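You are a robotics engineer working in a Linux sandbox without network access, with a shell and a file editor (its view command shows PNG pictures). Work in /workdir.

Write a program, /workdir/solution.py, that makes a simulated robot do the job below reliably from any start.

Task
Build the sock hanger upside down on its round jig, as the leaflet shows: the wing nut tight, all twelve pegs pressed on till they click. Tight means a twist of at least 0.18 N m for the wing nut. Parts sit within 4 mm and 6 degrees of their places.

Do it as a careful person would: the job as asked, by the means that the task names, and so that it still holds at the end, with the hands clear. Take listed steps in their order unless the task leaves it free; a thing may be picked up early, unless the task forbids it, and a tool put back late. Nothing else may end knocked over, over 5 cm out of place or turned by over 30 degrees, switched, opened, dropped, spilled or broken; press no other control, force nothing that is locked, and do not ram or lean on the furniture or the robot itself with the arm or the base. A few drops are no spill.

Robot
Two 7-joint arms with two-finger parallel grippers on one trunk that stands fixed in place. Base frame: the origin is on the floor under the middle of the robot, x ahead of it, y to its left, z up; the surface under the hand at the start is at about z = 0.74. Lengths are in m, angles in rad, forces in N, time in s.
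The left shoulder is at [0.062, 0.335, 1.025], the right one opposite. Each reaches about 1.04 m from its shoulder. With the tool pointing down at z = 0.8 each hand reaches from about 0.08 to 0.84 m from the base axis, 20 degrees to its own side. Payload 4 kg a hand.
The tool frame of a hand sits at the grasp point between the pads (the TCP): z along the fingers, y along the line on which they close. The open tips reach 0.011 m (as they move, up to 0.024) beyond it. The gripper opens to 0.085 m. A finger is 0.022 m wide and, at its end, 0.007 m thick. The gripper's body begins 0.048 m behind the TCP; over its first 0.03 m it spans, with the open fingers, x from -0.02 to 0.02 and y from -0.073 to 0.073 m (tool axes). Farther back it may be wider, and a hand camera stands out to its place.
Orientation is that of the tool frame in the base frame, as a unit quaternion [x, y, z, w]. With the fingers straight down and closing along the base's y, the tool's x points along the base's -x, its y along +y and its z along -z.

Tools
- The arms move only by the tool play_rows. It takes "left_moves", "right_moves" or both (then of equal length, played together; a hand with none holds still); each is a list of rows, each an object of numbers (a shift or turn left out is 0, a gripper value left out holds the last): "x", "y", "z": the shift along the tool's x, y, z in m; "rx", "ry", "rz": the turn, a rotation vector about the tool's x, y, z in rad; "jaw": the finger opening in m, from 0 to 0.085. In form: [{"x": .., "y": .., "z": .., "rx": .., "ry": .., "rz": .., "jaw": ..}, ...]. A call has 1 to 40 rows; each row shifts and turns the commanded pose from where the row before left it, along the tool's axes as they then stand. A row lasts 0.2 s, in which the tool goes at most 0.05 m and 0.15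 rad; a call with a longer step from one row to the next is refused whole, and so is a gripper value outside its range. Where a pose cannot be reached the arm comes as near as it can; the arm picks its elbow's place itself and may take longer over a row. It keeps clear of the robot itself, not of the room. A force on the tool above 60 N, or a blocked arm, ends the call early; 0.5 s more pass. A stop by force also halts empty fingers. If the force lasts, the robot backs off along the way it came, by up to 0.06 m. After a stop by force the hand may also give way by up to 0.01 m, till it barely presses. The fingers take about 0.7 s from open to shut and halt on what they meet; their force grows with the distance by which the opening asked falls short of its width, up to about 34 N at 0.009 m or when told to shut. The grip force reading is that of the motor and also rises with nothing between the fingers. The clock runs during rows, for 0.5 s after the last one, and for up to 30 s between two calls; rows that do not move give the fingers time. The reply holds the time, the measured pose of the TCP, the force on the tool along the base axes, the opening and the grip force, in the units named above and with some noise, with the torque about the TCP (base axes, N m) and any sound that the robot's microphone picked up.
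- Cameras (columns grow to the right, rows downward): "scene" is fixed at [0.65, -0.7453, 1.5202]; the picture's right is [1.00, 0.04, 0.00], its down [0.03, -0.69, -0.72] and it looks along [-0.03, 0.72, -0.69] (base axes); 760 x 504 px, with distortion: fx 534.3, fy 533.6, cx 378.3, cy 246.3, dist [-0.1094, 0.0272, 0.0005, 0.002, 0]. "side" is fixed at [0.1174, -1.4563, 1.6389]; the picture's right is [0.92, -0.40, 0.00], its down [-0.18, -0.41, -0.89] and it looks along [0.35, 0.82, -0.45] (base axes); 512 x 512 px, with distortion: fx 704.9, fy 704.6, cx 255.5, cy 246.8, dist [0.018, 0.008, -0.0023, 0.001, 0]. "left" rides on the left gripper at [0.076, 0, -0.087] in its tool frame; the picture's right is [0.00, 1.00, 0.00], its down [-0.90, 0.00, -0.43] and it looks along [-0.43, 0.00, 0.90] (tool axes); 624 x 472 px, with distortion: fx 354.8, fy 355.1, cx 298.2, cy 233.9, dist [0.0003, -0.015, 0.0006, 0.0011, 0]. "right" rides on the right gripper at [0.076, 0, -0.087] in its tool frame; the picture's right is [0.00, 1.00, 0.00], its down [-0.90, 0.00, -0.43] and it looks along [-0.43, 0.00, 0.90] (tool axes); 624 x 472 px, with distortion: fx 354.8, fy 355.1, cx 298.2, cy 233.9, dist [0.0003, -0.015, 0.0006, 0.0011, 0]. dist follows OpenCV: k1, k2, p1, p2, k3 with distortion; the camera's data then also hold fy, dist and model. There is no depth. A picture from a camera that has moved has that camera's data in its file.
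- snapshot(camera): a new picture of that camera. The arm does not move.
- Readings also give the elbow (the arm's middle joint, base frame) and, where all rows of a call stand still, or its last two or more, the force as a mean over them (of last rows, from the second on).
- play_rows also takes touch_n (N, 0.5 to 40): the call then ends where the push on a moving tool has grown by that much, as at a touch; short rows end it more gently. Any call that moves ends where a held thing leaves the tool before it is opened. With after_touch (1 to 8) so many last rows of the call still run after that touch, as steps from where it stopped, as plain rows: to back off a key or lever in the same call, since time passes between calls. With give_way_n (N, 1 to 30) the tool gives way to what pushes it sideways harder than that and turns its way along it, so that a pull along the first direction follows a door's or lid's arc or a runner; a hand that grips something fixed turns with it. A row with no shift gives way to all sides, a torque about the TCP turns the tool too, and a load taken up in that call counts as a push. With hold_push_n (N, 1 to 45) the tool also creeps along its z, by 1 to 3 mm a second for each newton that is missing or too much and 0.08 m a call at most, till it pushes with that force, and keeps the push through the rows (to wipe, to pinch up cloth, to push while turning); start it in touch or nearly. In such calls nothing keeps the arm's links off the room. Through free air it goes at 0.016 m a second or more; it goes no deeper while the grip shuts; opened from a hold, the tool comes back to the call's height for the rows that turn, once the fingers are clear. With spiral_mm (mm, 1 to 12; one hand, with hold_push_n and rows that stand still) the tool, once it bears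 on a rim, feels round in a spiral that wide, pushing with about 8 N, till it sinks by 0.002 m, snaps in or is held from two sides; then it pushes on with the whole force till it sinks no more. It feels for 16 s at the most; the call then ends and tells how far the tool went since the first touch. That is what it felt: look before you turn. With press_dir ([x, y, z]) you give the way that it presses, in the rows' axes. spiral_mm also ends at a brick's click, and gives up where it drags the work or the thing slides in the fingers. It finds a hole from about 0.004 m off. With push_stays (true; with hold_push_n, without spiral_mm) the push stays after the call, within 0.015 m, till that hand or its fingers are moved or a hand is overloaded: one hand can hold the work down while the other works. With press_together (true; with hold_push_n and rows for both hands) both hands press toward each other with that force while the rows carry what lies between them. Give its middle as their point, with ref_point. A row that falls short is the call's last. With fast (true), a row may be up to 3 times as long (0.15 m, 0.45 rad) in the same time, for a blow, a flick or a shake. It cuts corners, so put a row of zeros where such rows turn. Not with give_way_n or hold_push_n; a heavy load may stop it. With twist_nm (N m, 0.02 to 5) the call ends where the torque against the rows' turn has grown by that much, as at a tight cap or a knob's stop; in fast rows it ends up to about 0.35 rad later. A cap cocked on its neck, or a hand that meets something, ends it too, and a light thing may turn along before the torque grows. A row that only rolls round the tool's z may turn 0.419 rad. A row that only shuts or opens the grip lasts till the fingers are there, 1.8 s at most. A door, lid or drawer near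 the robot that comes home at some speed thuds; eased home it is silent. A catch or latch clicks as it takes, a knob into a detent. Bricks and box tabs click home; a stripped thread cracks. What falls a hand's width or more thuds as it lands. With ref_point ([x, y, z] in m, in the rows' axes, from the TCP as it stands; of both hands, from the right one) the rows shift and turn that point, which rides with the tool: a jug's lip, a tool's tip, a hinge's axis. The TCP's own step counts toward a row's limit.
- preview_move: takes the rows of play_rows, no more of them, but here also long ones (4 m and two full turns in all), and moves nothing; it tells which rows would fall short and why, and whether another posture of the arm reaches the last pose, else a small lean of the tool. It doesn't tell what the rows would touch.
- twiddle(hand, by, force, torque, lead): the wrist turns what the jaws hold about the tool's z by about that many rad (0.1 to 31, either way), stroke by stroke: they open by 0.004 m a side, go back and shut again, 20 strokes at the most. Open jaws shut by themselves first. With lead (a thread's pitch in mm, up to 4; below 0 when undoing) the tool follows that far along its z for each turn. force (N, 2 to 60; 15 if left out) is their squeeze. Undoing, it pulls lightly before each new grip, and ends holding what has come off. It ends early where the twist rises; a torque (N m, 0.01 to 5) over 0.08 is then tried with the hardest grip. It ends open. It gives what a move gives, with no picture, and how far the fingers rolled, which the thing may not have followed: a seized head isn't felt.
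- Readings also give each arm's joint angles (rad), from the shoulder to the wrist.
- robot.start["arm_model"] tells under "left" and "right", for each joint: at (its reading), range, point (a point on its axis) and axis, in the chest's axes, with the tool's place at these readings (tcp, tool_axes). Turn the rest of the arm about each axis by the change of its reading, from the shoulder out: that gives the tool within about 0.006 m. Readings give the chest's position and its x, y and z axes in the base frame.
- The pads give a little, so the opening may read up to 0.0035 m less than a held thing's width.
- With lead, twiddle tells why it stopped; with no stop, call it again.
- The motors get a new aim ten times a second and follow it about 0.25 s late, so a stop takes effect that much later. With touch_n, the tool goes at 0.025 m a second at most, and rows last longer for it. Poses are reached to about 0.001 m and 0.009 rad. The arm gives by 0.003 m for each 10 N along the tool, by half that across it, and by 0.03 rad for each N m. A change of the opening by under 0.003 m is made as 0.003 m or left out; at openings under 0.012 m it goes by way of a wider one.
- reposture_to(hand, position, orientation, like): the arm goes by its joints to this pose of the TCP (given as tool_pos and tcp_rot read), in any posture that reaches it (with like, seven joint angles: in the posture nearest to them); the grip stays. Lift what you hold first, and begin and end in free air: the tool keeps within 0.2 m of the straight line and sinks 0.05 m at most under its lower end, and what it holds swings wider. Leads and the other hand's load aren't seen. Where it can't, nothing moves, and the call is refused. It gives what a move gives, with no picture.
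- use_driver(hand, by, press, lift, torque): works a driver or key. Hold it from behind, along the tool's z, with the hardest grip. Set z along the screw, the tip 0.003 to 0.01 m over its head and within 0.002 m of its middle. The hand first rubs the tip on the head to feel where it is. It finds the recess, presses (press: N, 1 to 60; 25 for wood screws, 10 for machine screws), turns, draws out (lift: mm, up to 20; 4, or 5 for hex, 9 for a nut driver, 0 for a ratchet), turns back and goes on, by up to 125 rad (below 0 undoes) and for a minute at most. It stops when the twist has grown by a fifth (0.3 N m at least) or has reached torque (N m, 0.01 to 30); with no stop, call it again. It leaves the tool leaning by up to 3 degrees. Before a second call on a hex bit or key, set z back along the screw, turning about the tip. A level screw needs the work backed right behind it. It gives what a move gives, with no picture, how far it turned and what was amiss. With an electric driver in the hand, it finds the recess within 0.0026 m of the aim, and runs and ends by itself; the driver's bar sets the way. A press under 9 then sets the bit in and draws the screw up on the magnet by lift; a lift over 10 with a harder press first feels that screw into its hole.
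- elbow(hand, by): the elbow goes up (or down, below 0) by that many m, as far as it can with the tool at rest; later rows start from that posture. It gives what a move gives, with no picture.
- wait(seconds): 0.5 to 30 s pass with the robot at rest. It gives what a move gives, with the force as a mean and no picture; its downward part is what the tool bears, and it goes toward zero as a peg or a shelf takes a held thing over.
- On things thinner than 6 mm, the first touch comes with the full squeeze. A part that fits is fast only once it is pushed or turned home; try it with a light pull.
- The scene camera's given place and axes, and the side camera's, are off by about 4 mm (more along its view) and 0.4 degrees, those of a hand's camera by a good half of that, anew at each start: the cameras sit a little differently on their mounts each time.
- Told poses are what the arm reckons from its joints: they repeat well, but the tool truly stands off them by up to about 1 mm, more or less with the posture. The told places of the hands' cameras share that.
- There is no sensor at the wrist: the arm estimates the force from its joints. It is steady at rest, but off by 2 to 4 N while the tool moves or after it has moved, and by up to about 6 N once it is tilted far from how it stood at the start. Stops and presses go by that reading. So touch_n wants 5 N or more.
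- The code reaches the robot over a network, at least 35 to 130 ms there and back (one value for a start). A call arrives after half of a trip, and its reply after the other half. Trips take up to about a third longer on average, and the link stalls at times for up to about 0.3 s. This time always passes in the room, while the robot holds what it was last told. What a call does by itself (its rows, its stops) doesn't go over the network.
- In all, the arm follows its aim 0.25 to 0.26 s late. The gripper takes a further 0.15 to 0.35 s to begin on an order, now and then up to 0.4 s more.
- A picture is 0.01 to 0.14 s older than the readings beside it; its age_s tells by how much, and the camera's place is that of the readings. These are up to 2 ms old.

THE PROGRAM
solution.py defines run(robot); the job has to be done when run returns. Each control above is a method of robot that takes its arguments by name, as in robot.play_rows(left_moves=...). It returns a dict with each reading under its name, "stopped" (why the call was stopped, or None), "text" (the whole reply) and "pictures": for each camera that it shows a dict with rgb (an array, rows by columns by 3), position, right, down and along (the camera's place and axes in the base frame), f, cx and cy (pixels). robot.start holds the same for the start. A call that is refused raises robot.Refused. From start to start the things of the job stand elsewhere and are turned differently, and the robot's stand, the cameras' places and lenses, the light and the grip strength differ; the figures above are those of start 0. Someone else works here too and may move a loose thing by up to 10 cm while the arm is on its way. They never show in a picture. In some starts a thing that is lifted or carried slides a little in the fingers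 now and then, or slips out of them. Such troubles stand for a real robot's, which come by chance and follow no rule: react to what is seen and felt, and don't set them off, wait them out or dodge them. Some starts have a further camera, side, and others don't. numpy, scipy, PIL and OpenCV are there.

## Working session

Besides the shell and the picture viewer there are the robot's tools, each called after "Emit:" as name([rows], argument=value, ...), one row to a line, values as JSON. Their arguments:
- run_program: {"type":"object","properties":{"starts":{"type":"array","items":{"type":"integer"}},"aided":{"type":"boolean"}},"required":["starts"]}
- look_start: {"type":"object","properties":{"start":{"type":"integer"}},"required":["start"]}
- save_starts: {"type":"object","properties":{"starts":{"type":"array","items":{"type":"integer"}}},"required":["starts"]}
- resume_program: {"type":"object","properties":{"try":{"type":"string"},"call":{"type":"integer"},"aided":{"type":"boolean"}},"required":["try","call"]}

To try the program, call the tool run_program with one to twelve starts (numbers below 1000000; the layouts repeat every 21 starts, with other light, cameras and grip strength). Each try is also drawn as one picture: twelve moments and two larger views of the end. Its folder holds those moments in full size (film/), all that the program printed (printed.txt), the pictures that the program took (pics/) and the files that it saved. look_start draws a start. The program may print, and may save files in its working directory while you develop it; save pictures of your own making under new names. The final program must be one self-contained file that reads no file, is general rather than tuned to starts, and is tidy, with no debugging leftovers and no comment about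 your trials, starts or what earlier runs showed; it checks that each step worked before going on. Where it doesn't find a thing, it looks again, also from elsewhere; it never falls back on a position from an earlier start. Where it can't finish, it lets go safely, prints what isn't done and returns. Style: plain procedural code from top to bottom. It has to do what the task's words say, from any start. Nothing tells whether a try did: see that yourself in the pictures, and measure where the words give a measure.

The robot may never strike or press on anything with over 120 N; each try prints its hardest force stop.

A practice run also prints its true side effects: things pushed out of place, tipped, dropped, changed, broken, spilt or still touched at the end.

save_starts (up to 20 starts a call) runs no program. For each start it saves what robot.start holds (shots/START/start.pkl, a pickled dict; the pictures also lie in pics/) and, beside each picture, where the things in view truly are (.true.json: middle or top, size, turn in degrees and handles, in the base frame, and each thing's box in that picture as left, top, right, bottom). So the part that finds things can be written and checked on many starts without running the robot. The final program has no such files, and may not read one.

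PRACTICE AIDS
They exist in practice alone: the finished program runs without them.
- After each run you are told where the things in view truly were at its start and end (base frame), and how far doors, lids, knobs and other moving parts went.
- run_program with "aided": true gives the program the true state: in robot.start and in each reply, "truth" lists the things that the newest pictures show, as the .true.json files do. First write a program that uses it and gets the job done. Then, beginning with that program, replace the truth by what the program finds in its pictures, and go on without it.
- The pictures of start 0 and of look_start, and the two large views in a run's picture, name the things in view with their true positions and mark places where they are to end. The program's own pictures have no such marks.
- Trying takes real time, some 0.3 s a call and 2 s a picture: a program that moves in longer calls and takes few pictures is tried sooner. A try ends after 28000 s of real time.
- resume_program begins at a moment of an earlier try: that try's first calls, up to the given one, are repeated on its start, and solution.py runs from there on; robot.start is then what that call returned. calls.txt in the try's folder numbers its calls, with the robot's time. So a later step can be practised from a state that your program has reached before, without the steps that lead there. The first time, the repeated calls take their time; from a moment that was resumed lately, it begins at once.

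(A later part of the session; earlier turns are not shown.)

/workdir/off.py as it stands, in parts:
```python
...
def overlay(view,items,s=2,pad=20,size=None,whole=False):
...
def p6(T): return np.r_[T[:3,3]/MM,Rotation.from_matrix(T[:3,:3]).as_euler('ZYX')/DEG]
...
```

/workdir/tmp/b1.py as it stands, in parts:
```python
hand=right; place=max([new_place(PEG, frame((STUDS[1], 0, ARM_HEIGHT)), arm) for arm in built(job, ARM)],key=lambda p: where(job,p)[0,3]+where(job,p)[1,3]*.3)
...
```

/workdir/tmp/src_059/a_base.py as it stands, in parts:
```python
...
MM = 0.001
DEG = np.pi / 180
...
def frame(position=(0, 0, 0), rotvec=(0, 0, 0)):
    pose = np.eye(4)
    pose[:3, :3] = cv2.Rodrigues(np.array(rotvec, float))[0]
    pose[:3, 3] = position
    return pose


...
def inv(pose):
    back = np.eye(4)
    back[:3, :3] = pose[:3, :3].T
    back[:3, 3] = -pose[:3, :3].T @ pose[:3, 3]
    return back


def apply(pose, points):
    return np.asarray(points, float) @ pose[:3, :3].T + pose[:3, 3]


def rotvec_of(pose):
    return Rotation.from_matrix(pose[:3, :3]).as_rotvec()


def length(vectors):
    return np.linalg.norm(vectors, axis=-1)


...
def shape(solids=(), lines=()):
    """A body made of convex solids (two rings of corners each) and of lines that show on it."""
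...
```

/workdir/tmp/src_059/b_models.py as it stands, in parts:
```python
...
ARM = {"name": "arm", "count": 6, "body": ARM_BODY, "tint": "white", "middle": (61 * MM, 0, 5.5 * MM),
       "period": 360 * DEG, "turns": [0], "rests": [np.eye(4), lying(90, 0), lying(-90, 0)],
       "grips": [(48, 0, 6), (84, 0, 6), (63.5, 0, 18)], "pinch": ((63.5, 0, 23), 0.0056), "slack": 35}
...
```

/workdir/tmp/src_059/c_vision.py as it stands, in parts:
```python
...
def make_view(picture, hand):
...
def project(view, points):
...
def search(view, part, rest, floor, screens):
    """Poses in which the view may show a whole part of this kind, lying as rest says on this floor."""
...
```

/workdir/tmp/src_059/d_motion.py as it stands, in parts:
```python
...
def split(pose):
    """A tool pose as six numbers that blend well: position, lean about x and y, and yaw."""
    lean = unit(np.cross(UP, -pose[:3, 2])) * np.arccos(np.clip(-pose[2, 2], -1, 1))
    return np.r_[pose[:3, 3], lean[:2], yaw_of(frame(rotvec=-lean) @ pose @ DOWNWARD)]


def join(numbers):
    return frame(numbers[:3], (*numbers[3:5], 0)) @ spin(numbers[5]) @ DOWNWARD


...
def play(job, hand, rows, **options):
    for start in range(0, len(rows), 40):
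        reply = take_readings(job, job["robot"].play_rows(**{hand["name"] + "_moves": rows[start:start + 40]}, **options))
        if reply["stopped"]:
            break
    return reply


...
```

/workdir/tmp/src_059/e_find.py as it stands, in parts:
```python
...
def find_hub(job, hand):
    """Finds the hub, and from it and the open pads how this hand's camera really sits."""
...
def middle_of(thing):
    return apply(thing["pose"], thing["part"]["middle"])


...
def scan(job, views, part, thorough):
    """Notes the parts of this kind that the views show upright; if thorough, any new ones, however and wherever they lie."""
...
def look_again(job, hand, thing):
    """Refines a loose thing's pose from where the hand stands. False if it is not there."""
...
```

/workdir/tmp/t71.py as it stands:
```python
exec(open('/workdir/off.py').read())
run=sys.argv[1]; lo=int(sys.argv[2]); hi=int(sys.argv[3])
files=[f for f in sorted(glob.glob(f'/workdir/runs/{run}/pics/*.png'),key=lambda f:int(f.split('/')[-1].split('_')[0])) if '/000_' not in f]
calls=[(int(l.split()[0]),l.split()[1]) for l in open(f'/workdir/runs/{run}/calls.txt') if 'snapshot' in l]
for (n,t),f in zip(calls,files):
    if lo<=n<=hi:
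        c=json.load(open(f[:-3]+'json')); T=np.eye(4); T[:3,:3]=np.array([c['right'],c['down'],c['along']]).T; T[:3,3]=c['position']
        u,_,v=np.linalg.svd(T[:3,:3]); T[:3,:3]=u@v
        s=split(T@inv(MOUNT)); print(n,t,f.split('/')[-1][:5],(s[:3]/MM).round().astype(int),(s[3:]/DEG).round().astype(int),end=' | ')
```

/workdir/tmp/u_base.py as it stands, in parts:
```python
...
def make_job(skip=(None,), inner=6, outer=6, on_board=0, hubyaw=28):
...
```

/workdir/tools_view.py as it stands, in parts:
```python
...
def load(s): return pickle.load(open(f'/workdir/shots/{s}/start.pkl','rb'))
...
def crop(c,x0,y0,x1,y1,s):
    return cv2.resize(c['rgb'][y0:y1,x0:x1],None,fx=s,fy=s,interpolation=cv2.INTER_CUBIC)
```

View /workdir/tmp/last059.png

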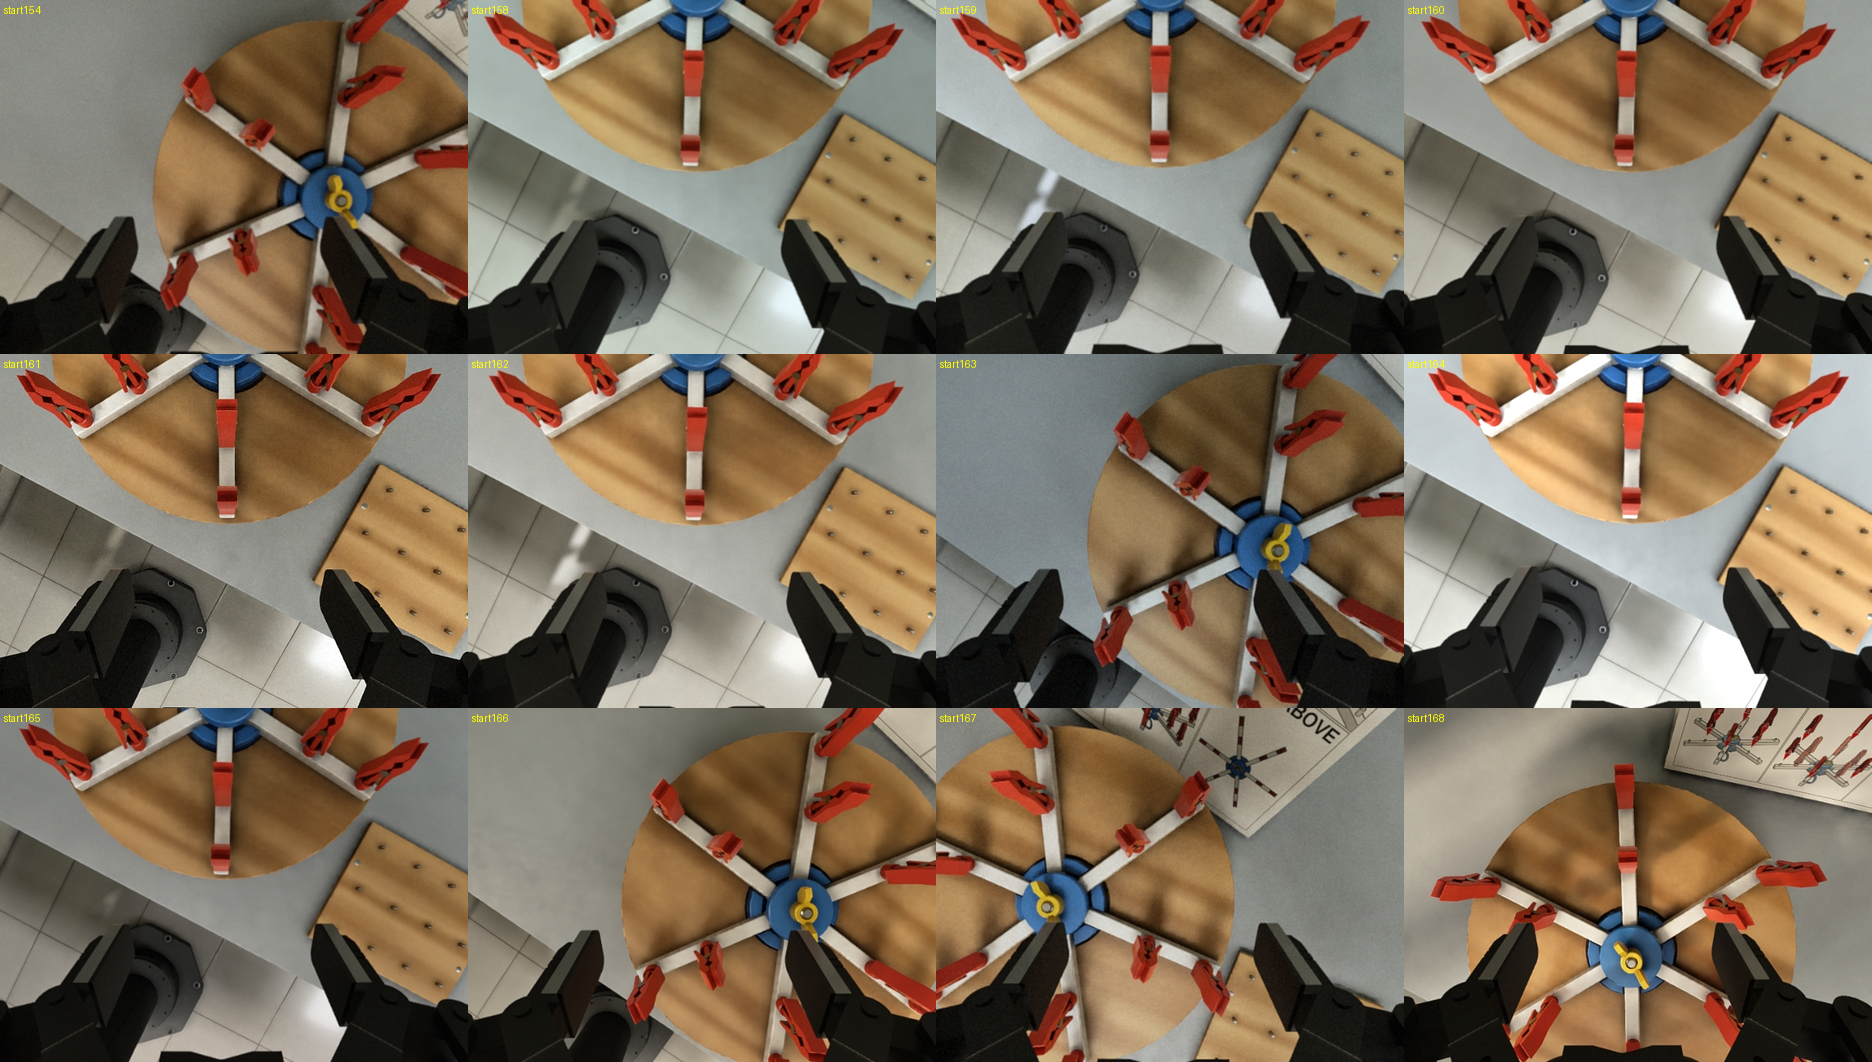

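```bash
cd /workdir && cat > tmp/t97.py <<'EOF'
exec(open('/workdir/off.py').read())
from PIL import Image, ImageDraw
W=150
S=Image.new('RGB',(W*12,W*7))
for k,d in enumerate(sorted(glob.glob('/workdir/runs/059_*'))):
    files=[f for f in sorted(glob.glob(d+'/pics/*.png'),key=lambda f:int(f.split('/')[-1].split('_')[0])) if '/000_' not in f]
    V=[]
    for f in files[-9:]:
        c=json.load(open(f[:-3]+'json')); c['rgb']=np.array(Image.open(f).convert('RGB')); v=make_view(c,{'mount error':np.eye(4),'opening':0.085}); v['raw']=c['rgb']
        if v['camera'][2,3]>1.04: V.append(v)
    for j in range(7):
        a=(28+60*(j%6))*DEG; p=np.array([0.685+0.111*np.cos(a),0.111*np.sin(a),0.8225])
        v=min(V[::-1],key=lambda v:round(length(project(v,p)-(300,165))/40))
        x,y=project(v,p+(0,0,0.04) if j<6 else np.array([0.685,0,0.85])); R=100 if j<6 else 55
        im=Image.fromarray(v['raw']).crop((x-R,y-R,x+R,y+R)).resize((W,W),Image.LANCZOS)
        if j==0: ImageDraw.Draw(im).text((4,4),d[-3:],fill=(0,0,0))
        S.paste(im,(k*W,j*W))
S.save('/workdir/tmp/arms059.png')
EOF
python tmp/t97.py; python tmp/t71.py 059_start161 126 385 | cut -c1-5200; cat tmp/sheet.py
```

```text
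127 296.6 151_l [635 191 814] [-30  -1  93] | 137 315.8 162_l [701 232 878] [  33    1 -135] | 139 318.2 164_l [688 315 908] [   3   -4 -140] | 141 320.8 166_l [609 342 877] [  -7  -32 -145] | 143 354.0 169_l [636 173 877] [  33   -3 -141] | 145 356.4 171_l [629 256 908] [   3   -4 -146] | 147 359.0 173_l [554 292 877] [ -10  -31 -151] | 149 394.4 176_l [653 264 816] [-5 -1 95] | 158 409.1 185_l [621  36 892] [ -3  -4 150] | 160 411.8 187_l [624  35 863] [ -2  -4 150] | 162 413.8 189_l [624  35 848] [ -2  -4 150] | 165 416.9 193_l [622  37 878] [ -2  -4 150] | 167 421.8 195_l [839 190 809] [-39 -21 119] | 179 442.8 208_l [698 308 814] [  8 -13  29] | 190 459.8 219_l [680  72 950] [-22  -1  92] | 192 465.5 222_l [623 -37 950] [  12  -19 -148] | 194 468.7 224_l [715 214 878] [  33    0 -137] | 196 471.2 226_l [703 296 908] [   3   -4 -141] | 198 473.9 228_l [625 325 878] [  -7  -32 -146] | 200 507.6 231_l [733 240 877] [  33    0 -136] | 202 510.0 233_l [758 306 908] [   3   -4 -141] | 204 512.7 235_l [679 334 877] [  -6  -32 -145] | 206 548.7 238_l [761 328 815] [ 0  0 -7] | 216 565.3 248_l [728 233 878] [  33    1 -135] | 218 567.8 250_l [733 309 908] [   3   -4 -140] | 220 570.4 252_l [654 337 878] [  -7  -32 -145] | 222 606.0 255_l [754 327 814] [-15  -1  94] | 234 626.3 267_l [715 222 877] [  33    1 -136] | 236 628.8 269_l [704 305 908] [   3   -4 -141] | 238 631.3 271_l [625 333 878] [  -7  -32 -146] | 240 664.6 274_l [740 326 814] [   0    0 -176] | 246 673.9 280_l [623 311 877] [  6 -32 144] | 248 676.4 282_l [704 340 907] [ -3  -4 139] | 250 678.9 284_l [718 421 878] [-33   1 134] | 252 714.7 287_l [740 325 815] [0 0 4] | 264 734.6 299_l [624 312 878] [  6 -32 145] | 266 737.1 301_l [704 338 908] [ -3  -4 139] | 268 739.7 303_l [719 420 878] [-33   1 134] | 270 774.3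 306_l [736 333 815] [   0    0 -146] | 276 783.0 312_l [651 250 877] [  26  -21 -176] | 278 785.5 314_l [696 322 909] [  0  -5 179] | 280 787.9 316_l [655 394 877] [-26 -20 175] | 282 823.9 319_l [735 333 815] [ 0  0 34] | 288 836.7 325_l [714 222 878] [  32    1 -136] | 290 839.2 327_l [701 304 908] [   3   -4 -141] | 292 841.7 329_l [623 334 878] [  -7  -32 -146] | 294 876.5 332_l [728 310 814] [  0   0 -56] | 306 897.0 344_l [715 222 878] [  32    0 -136] | 308 899.5 346_l [704 304 909] [   3   -4 -140] | 310 902.0 348_l [624 334 877] [  -7  -32 -146] | 312 935.2 351_l [729 337 815] [   0    0 -116] | 322 949.5 361_l [717 232 878] [  33    1 -135] | 324 952.0 363_l [704 314 908] [   3   -4 -140] | 326 954.5 365_l [625 342 877] [  -6  -32 -145] | 328 989.1 368_l [739 328 816] [ -4  -3 126] | 340 1006.8 380_l [726 293 815] [15  2 95] | 349 1025.5 389_l [683 -66 893] [-15   0 -90] | 351 1028.3 391_l [684 -64 867] [-19   0 -90] | 353 1030.3 393_l [684 -65 867] [-20   0 -90] | 355 1032.1 395_l [684 -65 867] [-19   0 -90] | 357 1034.2 397_l [684 -65 852] [-20   0 -90] | 360 1037.4 400_l [684 -56 880] [-20   0 -90] | 363 1046.6 404_r [ 761 -190  812] [ -9  -5 120] | 374 1064.6 415_r [624  38 950] [-12 -19 148] | 376 1070.5 417_r [682 -71 950] [ 22  -1 -92] | 378 1074.1 419_r [ 738 -333  876] [  33    5 -128] | 380 1076.5 421_r [ 747 -260  908] [   4   -3 -133] | 382 1079.1 423_r [ 665 -243  878] [  -2  -33 -138] | 384 1085.4 425_r [ 768 -224  811] [ -9  -4 116] | 
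import sys,glob
from PIL import Image, ImageDraw
run=sys.argv[1]; out=sys.argv[2]; ids=[int(a) for a in sys.argv[3:]]
fs=[glob.glob(f'/workdir/runs/{run}/pics/{i:03d}_*.png')[0] for i in ids]
n=len(fs); cols=3 if n>4 else 2; rows=(n+cols-1)//cols
W,H=624,472
sc=0.8 if cols==3 else 1
im=Image.new('RGB',(int(W*sc)*cols,int(H*sc)*rows))
for k,f in enumerate(fs):
    p=Image.open(f).convert('RGB').resize((int(W*sc),int(H*sc)),Image.LANCZOS); ImageDraw.Draw(p).text((4,4),f.split('/')[-1],fill=(255,0,255))
    im.paste(p,((k%cols)*int(W*sc),(k//cols)*int(H*sc)))
im.save(out)
```

View /workdir/tmp/arms059.png

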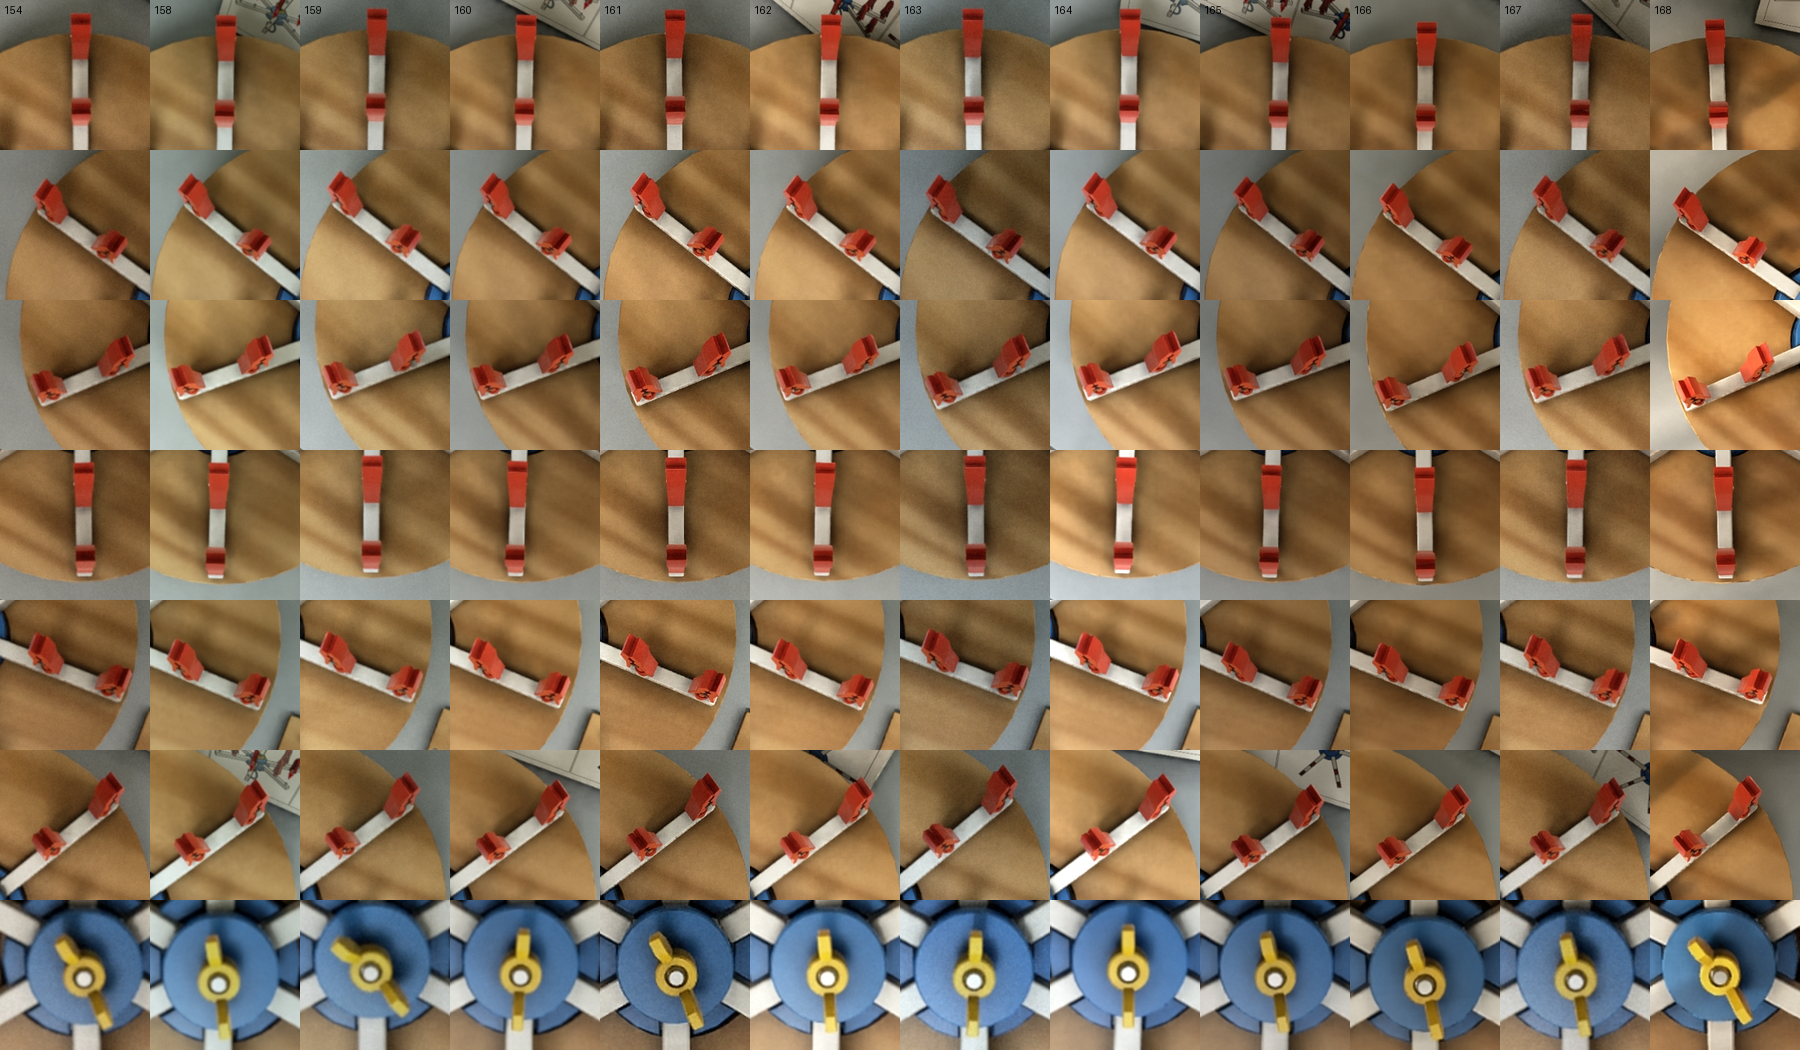

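```bash
cd /workdir && python tmp/sheet.py 059_start161 tmp/s161.png 208 238 255 274 287 306 319 332 351; sed -n 29,242p src/f_plan.py
```

```text
def rough_grasps(thing):
    """Grasps from all sides on a thing as it lies, roomy and deep ones first. They only serve to move it."""
    pose, dots = thing["pose"], apply(thing["pose"], thing["part"]["body"]["dots"]) / MM
    yaws = yaw_of(pose) + np.arange(0, 360, 15) * DEG
    for (depth, room), grip in itertools.product(((6.3, 13), (6.3, 7), (3.5, 9)), thing["part"]["grips"]):
        point = apply(pose, np.array(grip) * MM) / MM
        lowest = max(bottom_of(thing) / MM + 1.5, point[2] - depth)
        seen = [turned((dots - point)[dots[:, 2] > lowest, :2], -yaw) for yaw in yaws]
        spans = [np.r_[0, flat[np.abs(flat[:, 0]) < 11, 1]] for flat in seen]
        widths = np.array([np.ptp(span) for span in spans])
        squeezed = minimum_filter1d(widths, 5, mode="wrap")
        for k, pitch in itertools.product(np.argsort(widths), (-15, -30, 0, -45, 15, -60)):
            if 3 < widths[k] < min(1.1 * squeezed[k] + 3.5, 72):
                centre = point + level_way(yaws[k] + 90 * DEG) * (spans[k].min() + widths[k] / 2)
                hold = grasp_at(centre, lowest, round(max(squeezed[k], widths[k] - 4)) * MM, round(widths[k] + room) * MM, yaws[k] / DEG, pitch)
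                yield dict(hold, grasp=inv(pose) @ hold["grasp"], give=6 * MM)


def fallen_grasps(thing):
    """Grasps across a part that lies on its side, with the hand at all sorts of leans."""
    (point, width), pose = thing["part"]["pinch"], thing["pose"]
    point = apply(pose, np.array(point) * MM) / MM
    lowest = max(bottom_of(thing) / MM + 1.5, point[2] - 7)
    for pitch, yaw in itertools.product((0,) if thing["part"] is ARM else (-45, -55, -35, -25, -10, 0, 15), (0, 180)):
        hold = grasp_at(point, lowest, width, width + 0.016, azimuth(pose[:3, 2]) / DEG + yaw, pitch)
        yield dict(hold, grasp=inv(pose) @ hold["grasp"], give=6 * MM)


def obstacles(job, thing=None):
    """All that is known to stand about, except this loose thing; what it lies on is set a little lower."""
    jig = jig_body(job, 4 * MM if thing and on_jig(job, thing) else 0)
    return [jig, (HUB["body"], job["hub"])] + built_bodies(job) + job["board"] + loose_bodies(job, thing)


def is_clear(job, body, poses, thing, margin):
    others = obstacles(job, thing)
    return all(gap_between(body, pose, other, place, max(margin, MM)) >= margin for pose in poses for other, place in others)


def reaches(job, hand, tool, load, limit):
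    """Whether the arm can take up this pose and go up from it, clear of the wall and without bending the wrist too far."""
    spans = [stretch(hand, pose) for pose in (tool, raised(tool, carry_lift(job, tool, load)))]
    return (SHORT_REACH < min(spans) and max(spans) < limit
            and outward_lean(hand, tool) < 27 * DEG and -tool[2, 2] > np.cos(STEEPEST_LEAN)
            and apply(tool, WRIST)[1] < LEFTMOST_WRIST and elbow_for(hand, tool)[1] < LEFTMOST_ELBOW)


def backed_off(job, tool, distance=STANDOFF):
    """The tool drawn back along its axis by this distance, and further where it reaches under the jig."""
    under = max(JIG_RADIUS + 0.02 - off_centre(job, tool[:3, 3]), 0) * (tool[2, 3] < job["hub"][2, 3])
    return tool @ frame((0, 0, -distance - under))


def way_in_is_clear(job, thing, tool, opening, margin):
    body, ready = hand_shape(opening), backed_off(job, tool)
    above = raised(ready, carry_lift(job, ready, None))
    room = np.where(body["corners"][:, 2] < -0.04, 0.01, -MM)
    return ((apply(tool, body["corners"])[:, 2] > job["table"] + room).all() and is_clear(job, body, [tool], thing, margin)
            and is_clear(job, body, blend(tool, ready, step=0.015) + blend(ready, above, step=0.02), thing, margin))


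def way_out(job, hand, thing, hold, limit, margin):
    """The poses by which the hand lifts a loose thing, or None if it cannot take it so."""
    body, tool, load = thing["part"]["body"], thing["pose"] @ hold["grasp"], dict(hold, part=thing["part"])
    if not (reaches(job, hand, tool, load, limit) and way_in_is_clear(job, thing, tool, hold["opening"], margin)):
        return None
    room = min(gap_between(body, thing["pose"], other, place, 4 * MM) for other, place in obstacles(job, thing)) - MM
    outward = unit((tool[:3, 3] - job["hub"][:3, 3]) * (1, 1, 0))
    for slide, lift in [(0, 3 * MM), *itertools.product((0.02, 0.04, 0.07, 0.1), (3 * MM, 0.012, 0.025))]:
        low = [raised(tool, lift), frame(slide * outward) @ raised(tool, lift)]
        high = raised(low[1], carry_lift(job, low[1], load))
        path = blend(raised(tool, 3 * MM), low[0], step=0.01)[:-1] + blend(*low, step=0.01) + blend(low[1], high, step=0.01)
        if (is_clear(job, body, [step @ inv(hold["grasp"]) for step in path[2:]], thing, min(room, 2 * MM) if slide else room)
                and is_clear(job, hand_shape(hold["width"]), path[::2], thing, min(margin, 2 * MM))):
            return low + [raised(low[1], 0.015)]
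    return None


def like_poses(job, place):
    return [where(job, place) @ spin(turn * DEG) for turn in place["part"]["turns"]]


def plan_fitting(job, hand, thing, place, margin):
    """A grasp by which a loose thing can go straight to this place."""
    part, goals = thing["part"], like_poses(job, place)
    limit = FULL_REACH if part is NUT else EASY_REACH
    for hold in fitting_grasps(part) if is_upright(thing["pose"]) else ():
        if (any(reaches(job, hand, goal @ hold["grasp"], dict(hold, part=part), limit) for goal in goals)
                and way_out(job, hand, thing, hold, EASY_REACH, margin)):
            return hold
    return None


def handy_place(job, hand):
    return beside_jig(job, hand, 0.04, abs(hand["shoulder"][1]))


def free_spots(job, hand, part, pose, room, turns):
    """Where a part, in this attitude but turned by one of the turns, would lie on the table with room round it."""
    points = [beside_jig(job, hand, x, y)
              for x in np.arange(-0.1, 0.15, 0.02) for y in np.arange(0.17, 0.53, 0.025) if np.hypot(x, y) > 0.21]
    thing = {"part": part, "pose": pose}
    centred = frame(-np.r_[middle_of(thing)[:2], bottom_of(thing)]) @ pose
    for point in sorted(points, key=lambda point: length(point - handy_place(job, hand))):
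        for turn in turns:
            spot = {"part": part, "pose": frame(point) @ spin(turn * DEG) @ centred, "merit": 1.0}
            if is_clear(job, part["body"], [spot["pose"]], spot, room):
                yield spot


def righted(pose, slack=0.0):
    """The pose, tipped back the shortest way till it is upright but for slack."""
    tilt = np.arccos(np.clip(pose[2, 2], -1, 1))
    return frame(rotvec=unit(np.cross(pose[:3, 2], UP)) * max(tilt - slack, 0)) @ pose


def was_tried(job, tool):
    return any(length(tool[:3, 3] - other[:3, 3]) < 6 * MM and length(rotvec_of(inv(tool) @ other)) < 20 * DEG for other in job["tried"])


def usable(job, hand, thing, holds, margin):
    """The first few of the holds by which the hand can lift the thing and which have not failed on it before."""
    holds = (hold for hold in holds if not was_tried(job, thing["pose"] @ hold["grasp"]))
    return list(itertools.islice((hold for hold in holds if way_out(job, hand, thing, hold, EASY_REACH, margin)), 12))


def spot_for(job, hand, thing, holds, pose, suits):
    """One of the holds, and a spot that suits, on which the hand can set the thing down in the attitude of this pose.

    The fingers are kept from pointing along the forearm there, where the wrist may flip over.
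    """
    job = dict(job, loose=without(job["loose"], thing))
    upward = [hold for hold in holds if -(pose @ hold["grasp"])[2, 2] > np.cos(STEEPEST_LEAN)]
    for spot in free_spots(job, hand, thing["part"], pose, 0.015, (0, 30, -30, 60, -60, 90, -90, 135, -135, 180)) if upward else ():
        fitting = [hold for hold in upward if reaches(job, hand, spot["pose"] @ hold["grasp"], None, EASY_REACH)
                   and outward_lean(hand, spot["pose"] @ hold["grasp"]) > -31 * DEG]
        for hold in fitting if fitting and suits(job, spot) else ():
            if way_out(job, hand, spot, hold, EASY_REACH, 0.01):
                return hold, spot
    return None


def plan_shift(job, hand, thing, place, margin):
    """A grasp and a spot by which an awkward thing can be set upright where it is easy to take.

    A fallen one that cannot be stood up from where it lies is first laid down where it can; from under the jig, anywhere.
    """
    def easy_to_take(job, spot):
        return not is_upright(spot["pose"], 2 * DEG) or plan_fitting(job, hand, spot, place, 0.01)

    def stand_up(job, thing, margin=0.01):
        upright = righted(thing["pose"], thing["part"]["slack"] * DEG)
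        holds = [hold for hold in fallen_grasps(thing) if -(upright @ hold["grasp"])[2, 2] > np.cos(60 * DEG)]
        return spot_for(job, hand, thing, usable(job, hand, thing, holds, margin), upright, easy_to_take)

    if is_upright(thing["pose"]):
        holds = usable(job, hand, thing, itertools.chain(fitting_grasps(thing["part"]), rough_grasps(thing)), margin)
        return spot_for(job, hand, thing, holds, righted(thing["pose"]), easy_to_take)
    holds = usable(job, hand, thing, itertools.chain(fallen_grasps(thing), rough_grasps(thing)), margin)
    plan = stand_up(job, thing, margin) or spot_for(job, hand, thing, holds, thing["pose"], stand_up)
    if not plan and not on_jig(job, thing) and off_centre(job, middle_of(thing)) < JIG_RADIUS + 0.02:
        return spot_for(job, hand, thing, holds, thing["pose"], lambda job, spot: True)
    return plan


def surface_of(thing, point, way):
    """Where the thing ends, from this point within it along this way."""
    outside = apply(inv(thing["pose"]), point + 0.1 * way)
    return point + way * max(0.1 - first_hit(thing["part"]["body"], outside, outside[None] - way @ thing["pose"][:3, :3])[0], 0)


def free_pulls(job, hand, thing):
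    """The level shifts that draw a thing into the open, the best first."""
    def room_after(pull, heights):
        return min(gap_between(thing["part"]["body"], raised(frame(pull) @ thing["pose"], height), other, place, 0.06)
                   for height in heights for other, place in obstacles(job, thing)[int(on_jig(job, thing)):])

    middle, least = middle_of(thing), min(room_after(0 * UP, [0]) - MM, 2 * MM)
    pulls = [reach * level_way(way * DEG) for reach in (0.06, 0.03) for way in range(0, 360, 20)]
    pulls = [pull for pull in pulls if all(room_after(pull * k, [0]) > least for k in (0.25, 0.5, 0.75, 1)) and (
        off_centre(job, middle + pull) < JIG_RADIUS - 0.03 if on_jig(job, thing)
        else off_centre(job, middle + pull) > min(off_centre(job, middle) + 0.015, 0.25) and (middle + pull)[0] > 0.53)]
    return sorted(pulls, key=lambda pull: 0.5 * length(middle + pull - handy_place(job, hand)) * (not on_jig(job, thing))
                  - room_after(pull, [0, 0.075]))


def plan_drag(job, hand, thing):
    """A pose in which the shut fingertips come down on a low thing, and the shift that draws it into the open.

    They slide off a peg or the nut, so on the table they come down behind those and rake them, where there is room.
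    """
    middle = middle_of(thing)
    pulls = free_pulls(job, hand, thing)
    if not pulls or middle[2] > bottom_of(thing) + 0.02:
        return None
    beside_hole = middle + 0.014 * level_way(azimuth(middle - job["hub"][:3, 3])) * (thing["part"] is COVER)
    outermost = max(apply(thing["pose"], np.array(thing["part"]["grips"]) * MM), key=lambda point: off_centre(job, point))
    choices = [(surface_of(thing, point, UP), pulls[:8]) for point in (beside_hole, outermost)]
    if (thing["part"] is PEG or thing["part"] is NUT) and not on_jig(job, thing):
        top = apply(thing["pose"], thing["part"]["body"]["corners"])[:, 2].max()
        choices = [(np.r_[(surface_of(thing, middle, -unit(pull)) - 0.01 * unit(pull))[:2], top], [pull]) for pull in pulls] + choices
    leans = (10, 20, 28, 36, 45, 53, 60, 66)
    for (point, pulls), lean, way, yaw in itertools.product(choices, leans, range(0, 360, 20), range(0, 360, 30)):
        tool = join(np.r_[0, 0, 0, lean * DEG * level_way(way * DEG)[:2], yaw * DEG])
        tips = apply(tool, [(x, y, tip_length(0)) for x in (-0.011, 0.011) for y in (-0.007, 0.007)])
        tool[:3, 3] = point - tips[tips[:, 2] < tips[:, 2].min() + MM].mean(0)
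        if (reaches(job, hand, tool, None, EASY_REACH) and not was_tried(job, tool)
                and way_in_is_clear(job, thing, raised(tool, 3 * MM), 0.0, 3 * MM)):
            for pull in pulls:
                path = [frame(pull * k) @ raised(tool, 3 * MM) for k in (1, 0.7, 0.35)]
                if (reaches(job, hand, path[0], None, EASY_REACH) and is_clear(job, hand_shape(0.0), path, thing, 3 * MM)
                        and way_in_is_clear(job, thing, path[0], 0.0, 3 * MM)):
                    return tool, pull
    return None
```

View /workdir/tmp/s161.png

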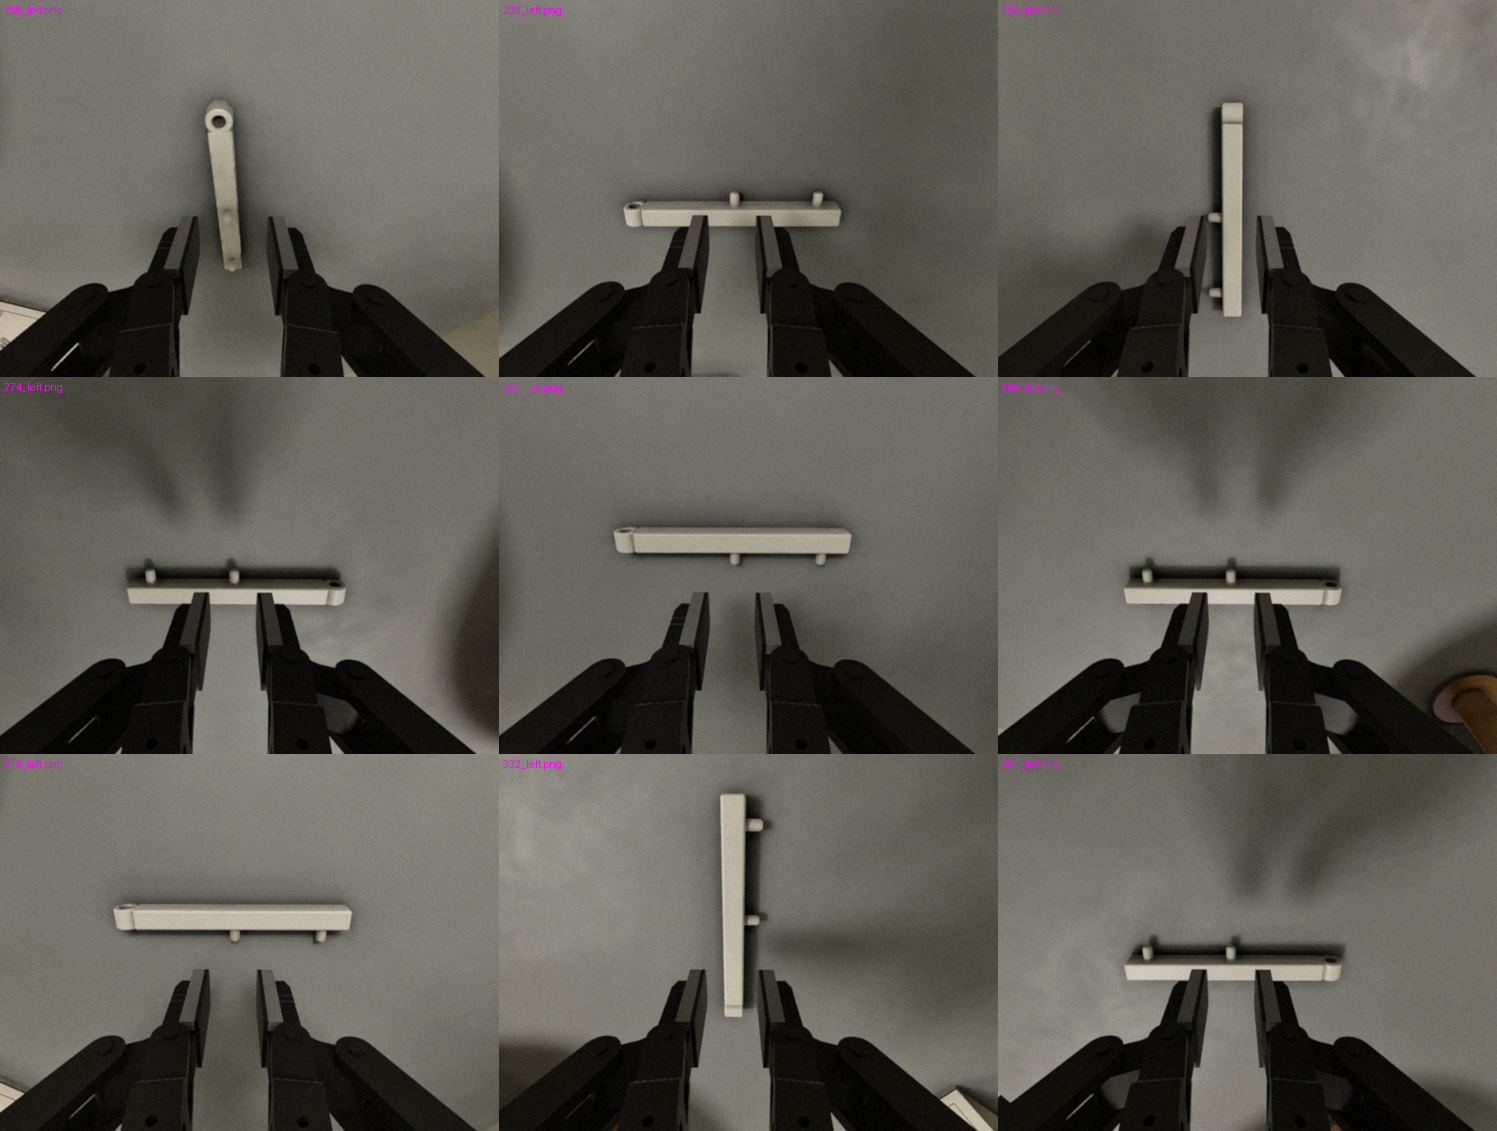

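```bash
cd /workdir && cat > tmp/t98.py <<'EOF'
import glob,re,numpy as np
for f in sorted(glob.glob('runs/*/log.txt')):
    run=f.split('/')[1]
    L=open(f).read().split('\n')
    for i,l in enumerate(L):
        if '> pick_up' in l and l.strip().endswith('arm'):
            seg=L[i+1:i+26]
            fits=[s for s in seg[:8] if 'fit#' in s]
            if not fits: continue
            p=np.array(re.search(r'\[(.*?)\]',fits[-1])[1].split(),float)
            if abs(p[5])<45: continue
            out=[]
            for s in seg:
                m=re.search(r'play . \d+ \[(.*?)\] F \[(.*?)\].* w ([\d.-]+)',s)
                if m: out.append('%.0f/%s/%.0f'%(float(m[1].split()[2]),m[3],eval(m[2])[2]))
                elif '>' in s:
                    out.append(s.split('>')[1].split()[0])
                    if out[-1] in('hunt','pick_up'): break
            print(run,l.split()[0],fits[-1][-4:],' '.join(out[2:]))
EOF
python tmp/t98.py | cut -c1-190; grep -n "def look_again" -A16 src/e_find.py; sed -n 206,250p runs/059_start161/calls.txt | tr '\n' ';' | sed 's/play_rows/p/g'
```

```text
024_start11 61 0.00 survey 974/85.3/1 962/85.3/0 965/85.3/-0 952/85.3/-0 pick_up
027_start21 162 0.70 777/22.1/12 note_loss let_go 777/22.1/12 800/22.1/-0 hunt
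027_start21 174 0.68 770/22.1/1 766/22.1/0 766/5.6/0 784/5.6/0 put_down 802/5.6/-1 781/5.6/-1 766/5.6/2 let_go 765/22.1/0 796/22.1/0 note_loss hunt
027_start21 387 0.64 770/21.6/1 767/21.6/1 767/5.6/1 784/5.6/1 put_down 818/5.6/-0 790/5.6/1 775/5.6/4 let_go 775/22.1/-0 789/22.1/-0 note_loss hunt
027_start36 128 0.64 771/21.6/1 767/21.6/1 767/5.6/1 785/5.6/1 put_down 817/5.6/2 790/5.6/4 775/5.6/6 let_go 774/22.1/3 792/22.1/2 note_loss hunt
030_start50 137 0.64 769/22.1/3 766/22.1/3 766/5.5/3 784/0.0/1 note_loss let_go 784/22.1/1 814/22.1/1 hunt
030_start50 170 0.76 769/22.1/3 766/22.1/3 766/5.5/2 784/5.5/0 put_down 833/5.5/2 788/5.5/3 775/5.5/6 let_go 772/22.1/3 790/22.1/2 note_loss hunt
030_start54 161 0.78 hunt
030_start54 163 0.78 777/21.1/10 note_loss let_go 777/21.1/10 800/21.1/1 hunt
030_start54 187 0.94 770/22.1/1 766/22.1/1 766/5.6/1 784/5.6/1 put_down 801/5.6/0 781/5.6/1 766/5.6/4 let_go 764/22.1/2 794/22.1/1 note_loss hunt
030_start54 216 0.01 hunt
030_start54 230 0.61 769/22.1/1 766/22.1/1 766/5.6/1 783/5.6/1 put_down 810/5.6/-2 788/5.6/0 774/5.6/2 let_go 774/22.1/-2 789/22.1/-3 note_loss hunt
030_start54 279 0.49 770/28.1/0 766/28.1/-0 767/11.9/0 784/11.9/-1 put_down 802/11.9/-1 781/11.9/-2 767/11.9/3 let_go 766/28.1/3 791/28.1/-0 note_loss hunt
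030_start54 297 0.74 777/22.4/10 note_loss let_go 777/22.4/10 800/22.1/-0 hunt
030_start54 309 0.75 777/22.1/11 note_loss let_go 777/22.1/11 800/22.1/2 hunt
030_start54 321 0.35 770/24.1/2 765/24.1/1 766/11.9/1 784/11.9/1 put_down 800/11.9/2 780/11.9/1 766/11.9/5 let_go 764/24.1/2 795/24.1/2 note_loss hunt
030_start54 339 0.70 777/22.1/12 note_loss let_go 777/22.1/12 800/21.5/1 hunt
030_start54 351 0.94 777/21.5/12 note_loss let_go 777/21.5/12 800/21.1/0 hunt
030_start54 363 0.50 771/24.1/1 767/24.1/3 767/11.9/3 784/11.9/2 put_down 803/11.9/1 782/11.9/1 767/11.9/3 let_go 766/24.1/1 796/24.1/1 note_loss hunt
030_start54 381 0.72 777/21.1/12 note_loss let_go 777/21.1/12 800/21.1/2 hunt
030_start54 393 0.74 770/22.1/1 766/22.1/3 766/5.6/3 783/5.6/1 put_down 801/5.6/2 781/5.6/2 766/5.6/6 let_go 764/22.1/2 794/22.1/2 note_loss hunt
030_start54 411 0.72 770/21.1/2 766/21.1/1 766/5.6/2 783/5.6/1 put_down 822/5.6/1 788/5.6/1 773/5.6/4 let_go 772/22.1/2 790/22.1/1 note_loss hunt
030_start61 149 0.73 776/22.1/12 note_loss let_go 776/22.1/12 799/21.6/0 hunt
030_start61 161 0.80 769/22.1/0 765/22.1/0 765/5.5/0 783/5.5/-0 put_down 801/5.5/0 779/5.5/-0 764/5.5/3 let_go 764/22.1/1 793/22.1/0 note_loss hunt
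030_start61 210 0.81 777/22.1/12 note_loss let_go 777/22.1/12 799/21.6/-1 hunt
030_start61 234 0.81 776/22.1/9 note_loss let_go 776/22.1/9 799/21.6/-1 hunt
030_start61 246 0.42 769/24.8/1 764/24.8/0 764/12.0/1 783/12.0/-0 put_down 799/12.0/-1 780/12.0/-1 764/12.0/2 let_go 764/23.7/1 794/23.7/-0 note_loss hunt
030_start61 264 0.83 776/22.1/10 note_loss let_go 776/22.1/10 798/22.1/0 hunt
030_start61 276 0.83 769/21.2/-0 764/21.2/-1 764/5.5/-0 782/5.5/-0 put_down 800/5.5/-0 780/5.5/-1 764/5.5/3 let_go 764/22.1/3 793/22.1/0 note_loss hunt
030_start61 294 0.85 777/22.1/11 note_loss let_go 777/22.1/11 799/22.1/-0 hunt
030_start61 306 0.85 768/21.6/1 765/21.6/-0 765/5.5/-0 783/5.5/0 put_down 800/5.5/-0 780/5.5/-1 765/5.5/3 let_go 764/22.1/1 794/22.1/0 note_loss hunt
030_start61 324 0.77 769/21.2/0 765/21.2/0 766/5.5/1 782/5.5/-1 put_down 821/5.5/-2 788/5.5/-0 775/5.5/4 let_go 775/22.1/-1 789/22.1/-1 note_loss hunt
038_start86 163 0.37 770/21.9/0 766/21.9/1 766/5.7/1 784/5.7/0 put_down 822/5.7/0 790/5.7/1 775/5.7/4 let_go 772/21.9/1 789/21.9/-0 note_loss hunt
226:def look_again(job, hand, thing):
227-    """Refines a loose thing's pose from where the hand stands. False if it is not there."""
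228-    others = screening(built_bodies(job) + ([] if on_jig(job, thing) else [jig_body(job)]))
229-    others += [(other["part"]["body"], other["pose"], other["part"] is thing["part"]) for other in without(job["loose"], thing)]
230-    pose, share = locate([look(job, hand)], thing["part"], thing["pose"], ON_FLOOR, others)
231-    if share < 0.33:
232-        note_loss(job, middle_of(thing), thing)
233-        return False
234-    thing["pose"] = raised(pose, thing["pose"][2, 3] - pose[2, 3])
235-    return True
206 548.7 s snapshot;207 550.1 s p;208 552.3 s p;209 553.4 s p;210 554.6 s p;211 556.1 s p;212 558.1 s p;213 559.2 s p;214 560.4 s p;215 565.3 s p;216 565.3 s snapshot;217 567.7 s p;218 567.8 s snapshot;219 570.3 s p;220 570.4 s snapshot;221 605.9 s p;222 606.0 s snapshot;223 607.3 s p;224 609.4 s p;225 610.6 s p;226 611.7 s p;227 613.3 s p;228 614.6 s p;229 615.8 s p;230 617.4 s p;231 618.7 s p;232 619.9 s p;233 626.2 s p;234 626.3 s snapshot;235 628.7 s p;236 628.8 s snapshot;237 631.3 s p;238 631.3 s snapshot;239 664.5 s p;240 664.6 s snapshot;241 665.9 s p;242 668.1 s p;243 668.8 s p;244 670.1 s p;245 673.9 s p;246 673.9 s snapshot;247 676.4 s p;248 676.4 s snapshot;249 678.9 s p;250 678.9 s snapshot;
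```

```bash
cd /workdir && cat > tmp/t99.py <<'EOF'
exec(open('/workdir/tmp/u_base.py').read())
from PIL import Image
run='059_start161'
def pic(i):
    f=glob.glob(f'/workdir/runs/{run}/pics/{i:03d}_*.png')[0]
    c=json.load(open(f[:-3]+'json')); c['rgb']=np.array(Image.open(f).convert('RGB')); return c
ids=sorted(int(f.split('/')[-1].split('_')[0]) for f in glob.glob(f'/workdir/runs/{run}/pics/*_left.png'))[1:]
job,arms=make_job(inner=0,outer=0); hand=job['left']; hand['opening']=0.085
it=iter(ids)
def look_from(*a,**k): return make_view(pic(next(it)),hand)
job=dict(job,built=[],board=[]); del job['hub']; find_hub(job,hand); print(p6(job['hub']),hand['mount error'][:3,3]/MM,rotvec_of(hand['mount error'])/DEG)
job['built']=arms[:5]; ims=[]
for hunt3,i in (((231,233,235),238),((267,269,271),274),((280,282,284),287),((299,301,303),306),((312,314,316),319),((344,346,348),351)):
    job['loose']=[]; hand['opening']=0.085
    scan(job,[make_view(pic(k),hand) for k in hunt3],ARM,True)
    t=job['loose'][0]; before=t['pose']; hand['opening']=0.0216
    v=make_view(pic(i),hand); v['raw']=pic(i)['rgb']; look=lambda job,hand: v
    ok=look_again(job,hand,t); print(i,ok,p6(frame(middle_of(t)))[:3],p6(t['pose'])[3:],'hunt->close, own frame',apply(inv(before)@t['pose'],(0.0635,0,0))/MM)
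    im=overlay(v,[(ARM,t['pose'],[]),(ARM,before,[])],size=900,pad=14); ims.append(np.pad(im,((0,2),(0,905-im.shape[1]),(0,0))))
Image.fromarray(np.concatenate(ims)).save('/workdir/tmp/s161b.png')
EOF
python tmp/t99.py
```

```text
[683.57   0.61 821.75  29.88   0.     0.  ] [ 0.93  2.64 -0.5 ] [-0.01  0.02 -0.24]
238 True [777.89 323.17 746.2 ] [ 82.77   0.09 -90.03] hunt->close, own frame [63.43  0.01  0.48]
274 True [723.21 321.65 746.21] [94.15  0.08 90.  ] hunt->close, own frame [63.14  0.   -0.22]
287 True [723.   321.48 746.3 ] [94.28  0.   89.99] hunt->close, own frame [64.19 -0.02 -0.39]
306 True [722.33 321.44 746.29] [124.02   0.02  89.97] hunt->close, own frame [64.21  0.01  0.2 ]
319 True [721.46 320.76 746.25] [124.26   0.05  90.  ] hunt->close, own frame [63.7  -0.02 -0.72]
351 True [722.98 321.02 746.25] [154.46   0.04  90.01] hunt->close, own frame [63.99 -0.01 -0.32]
```

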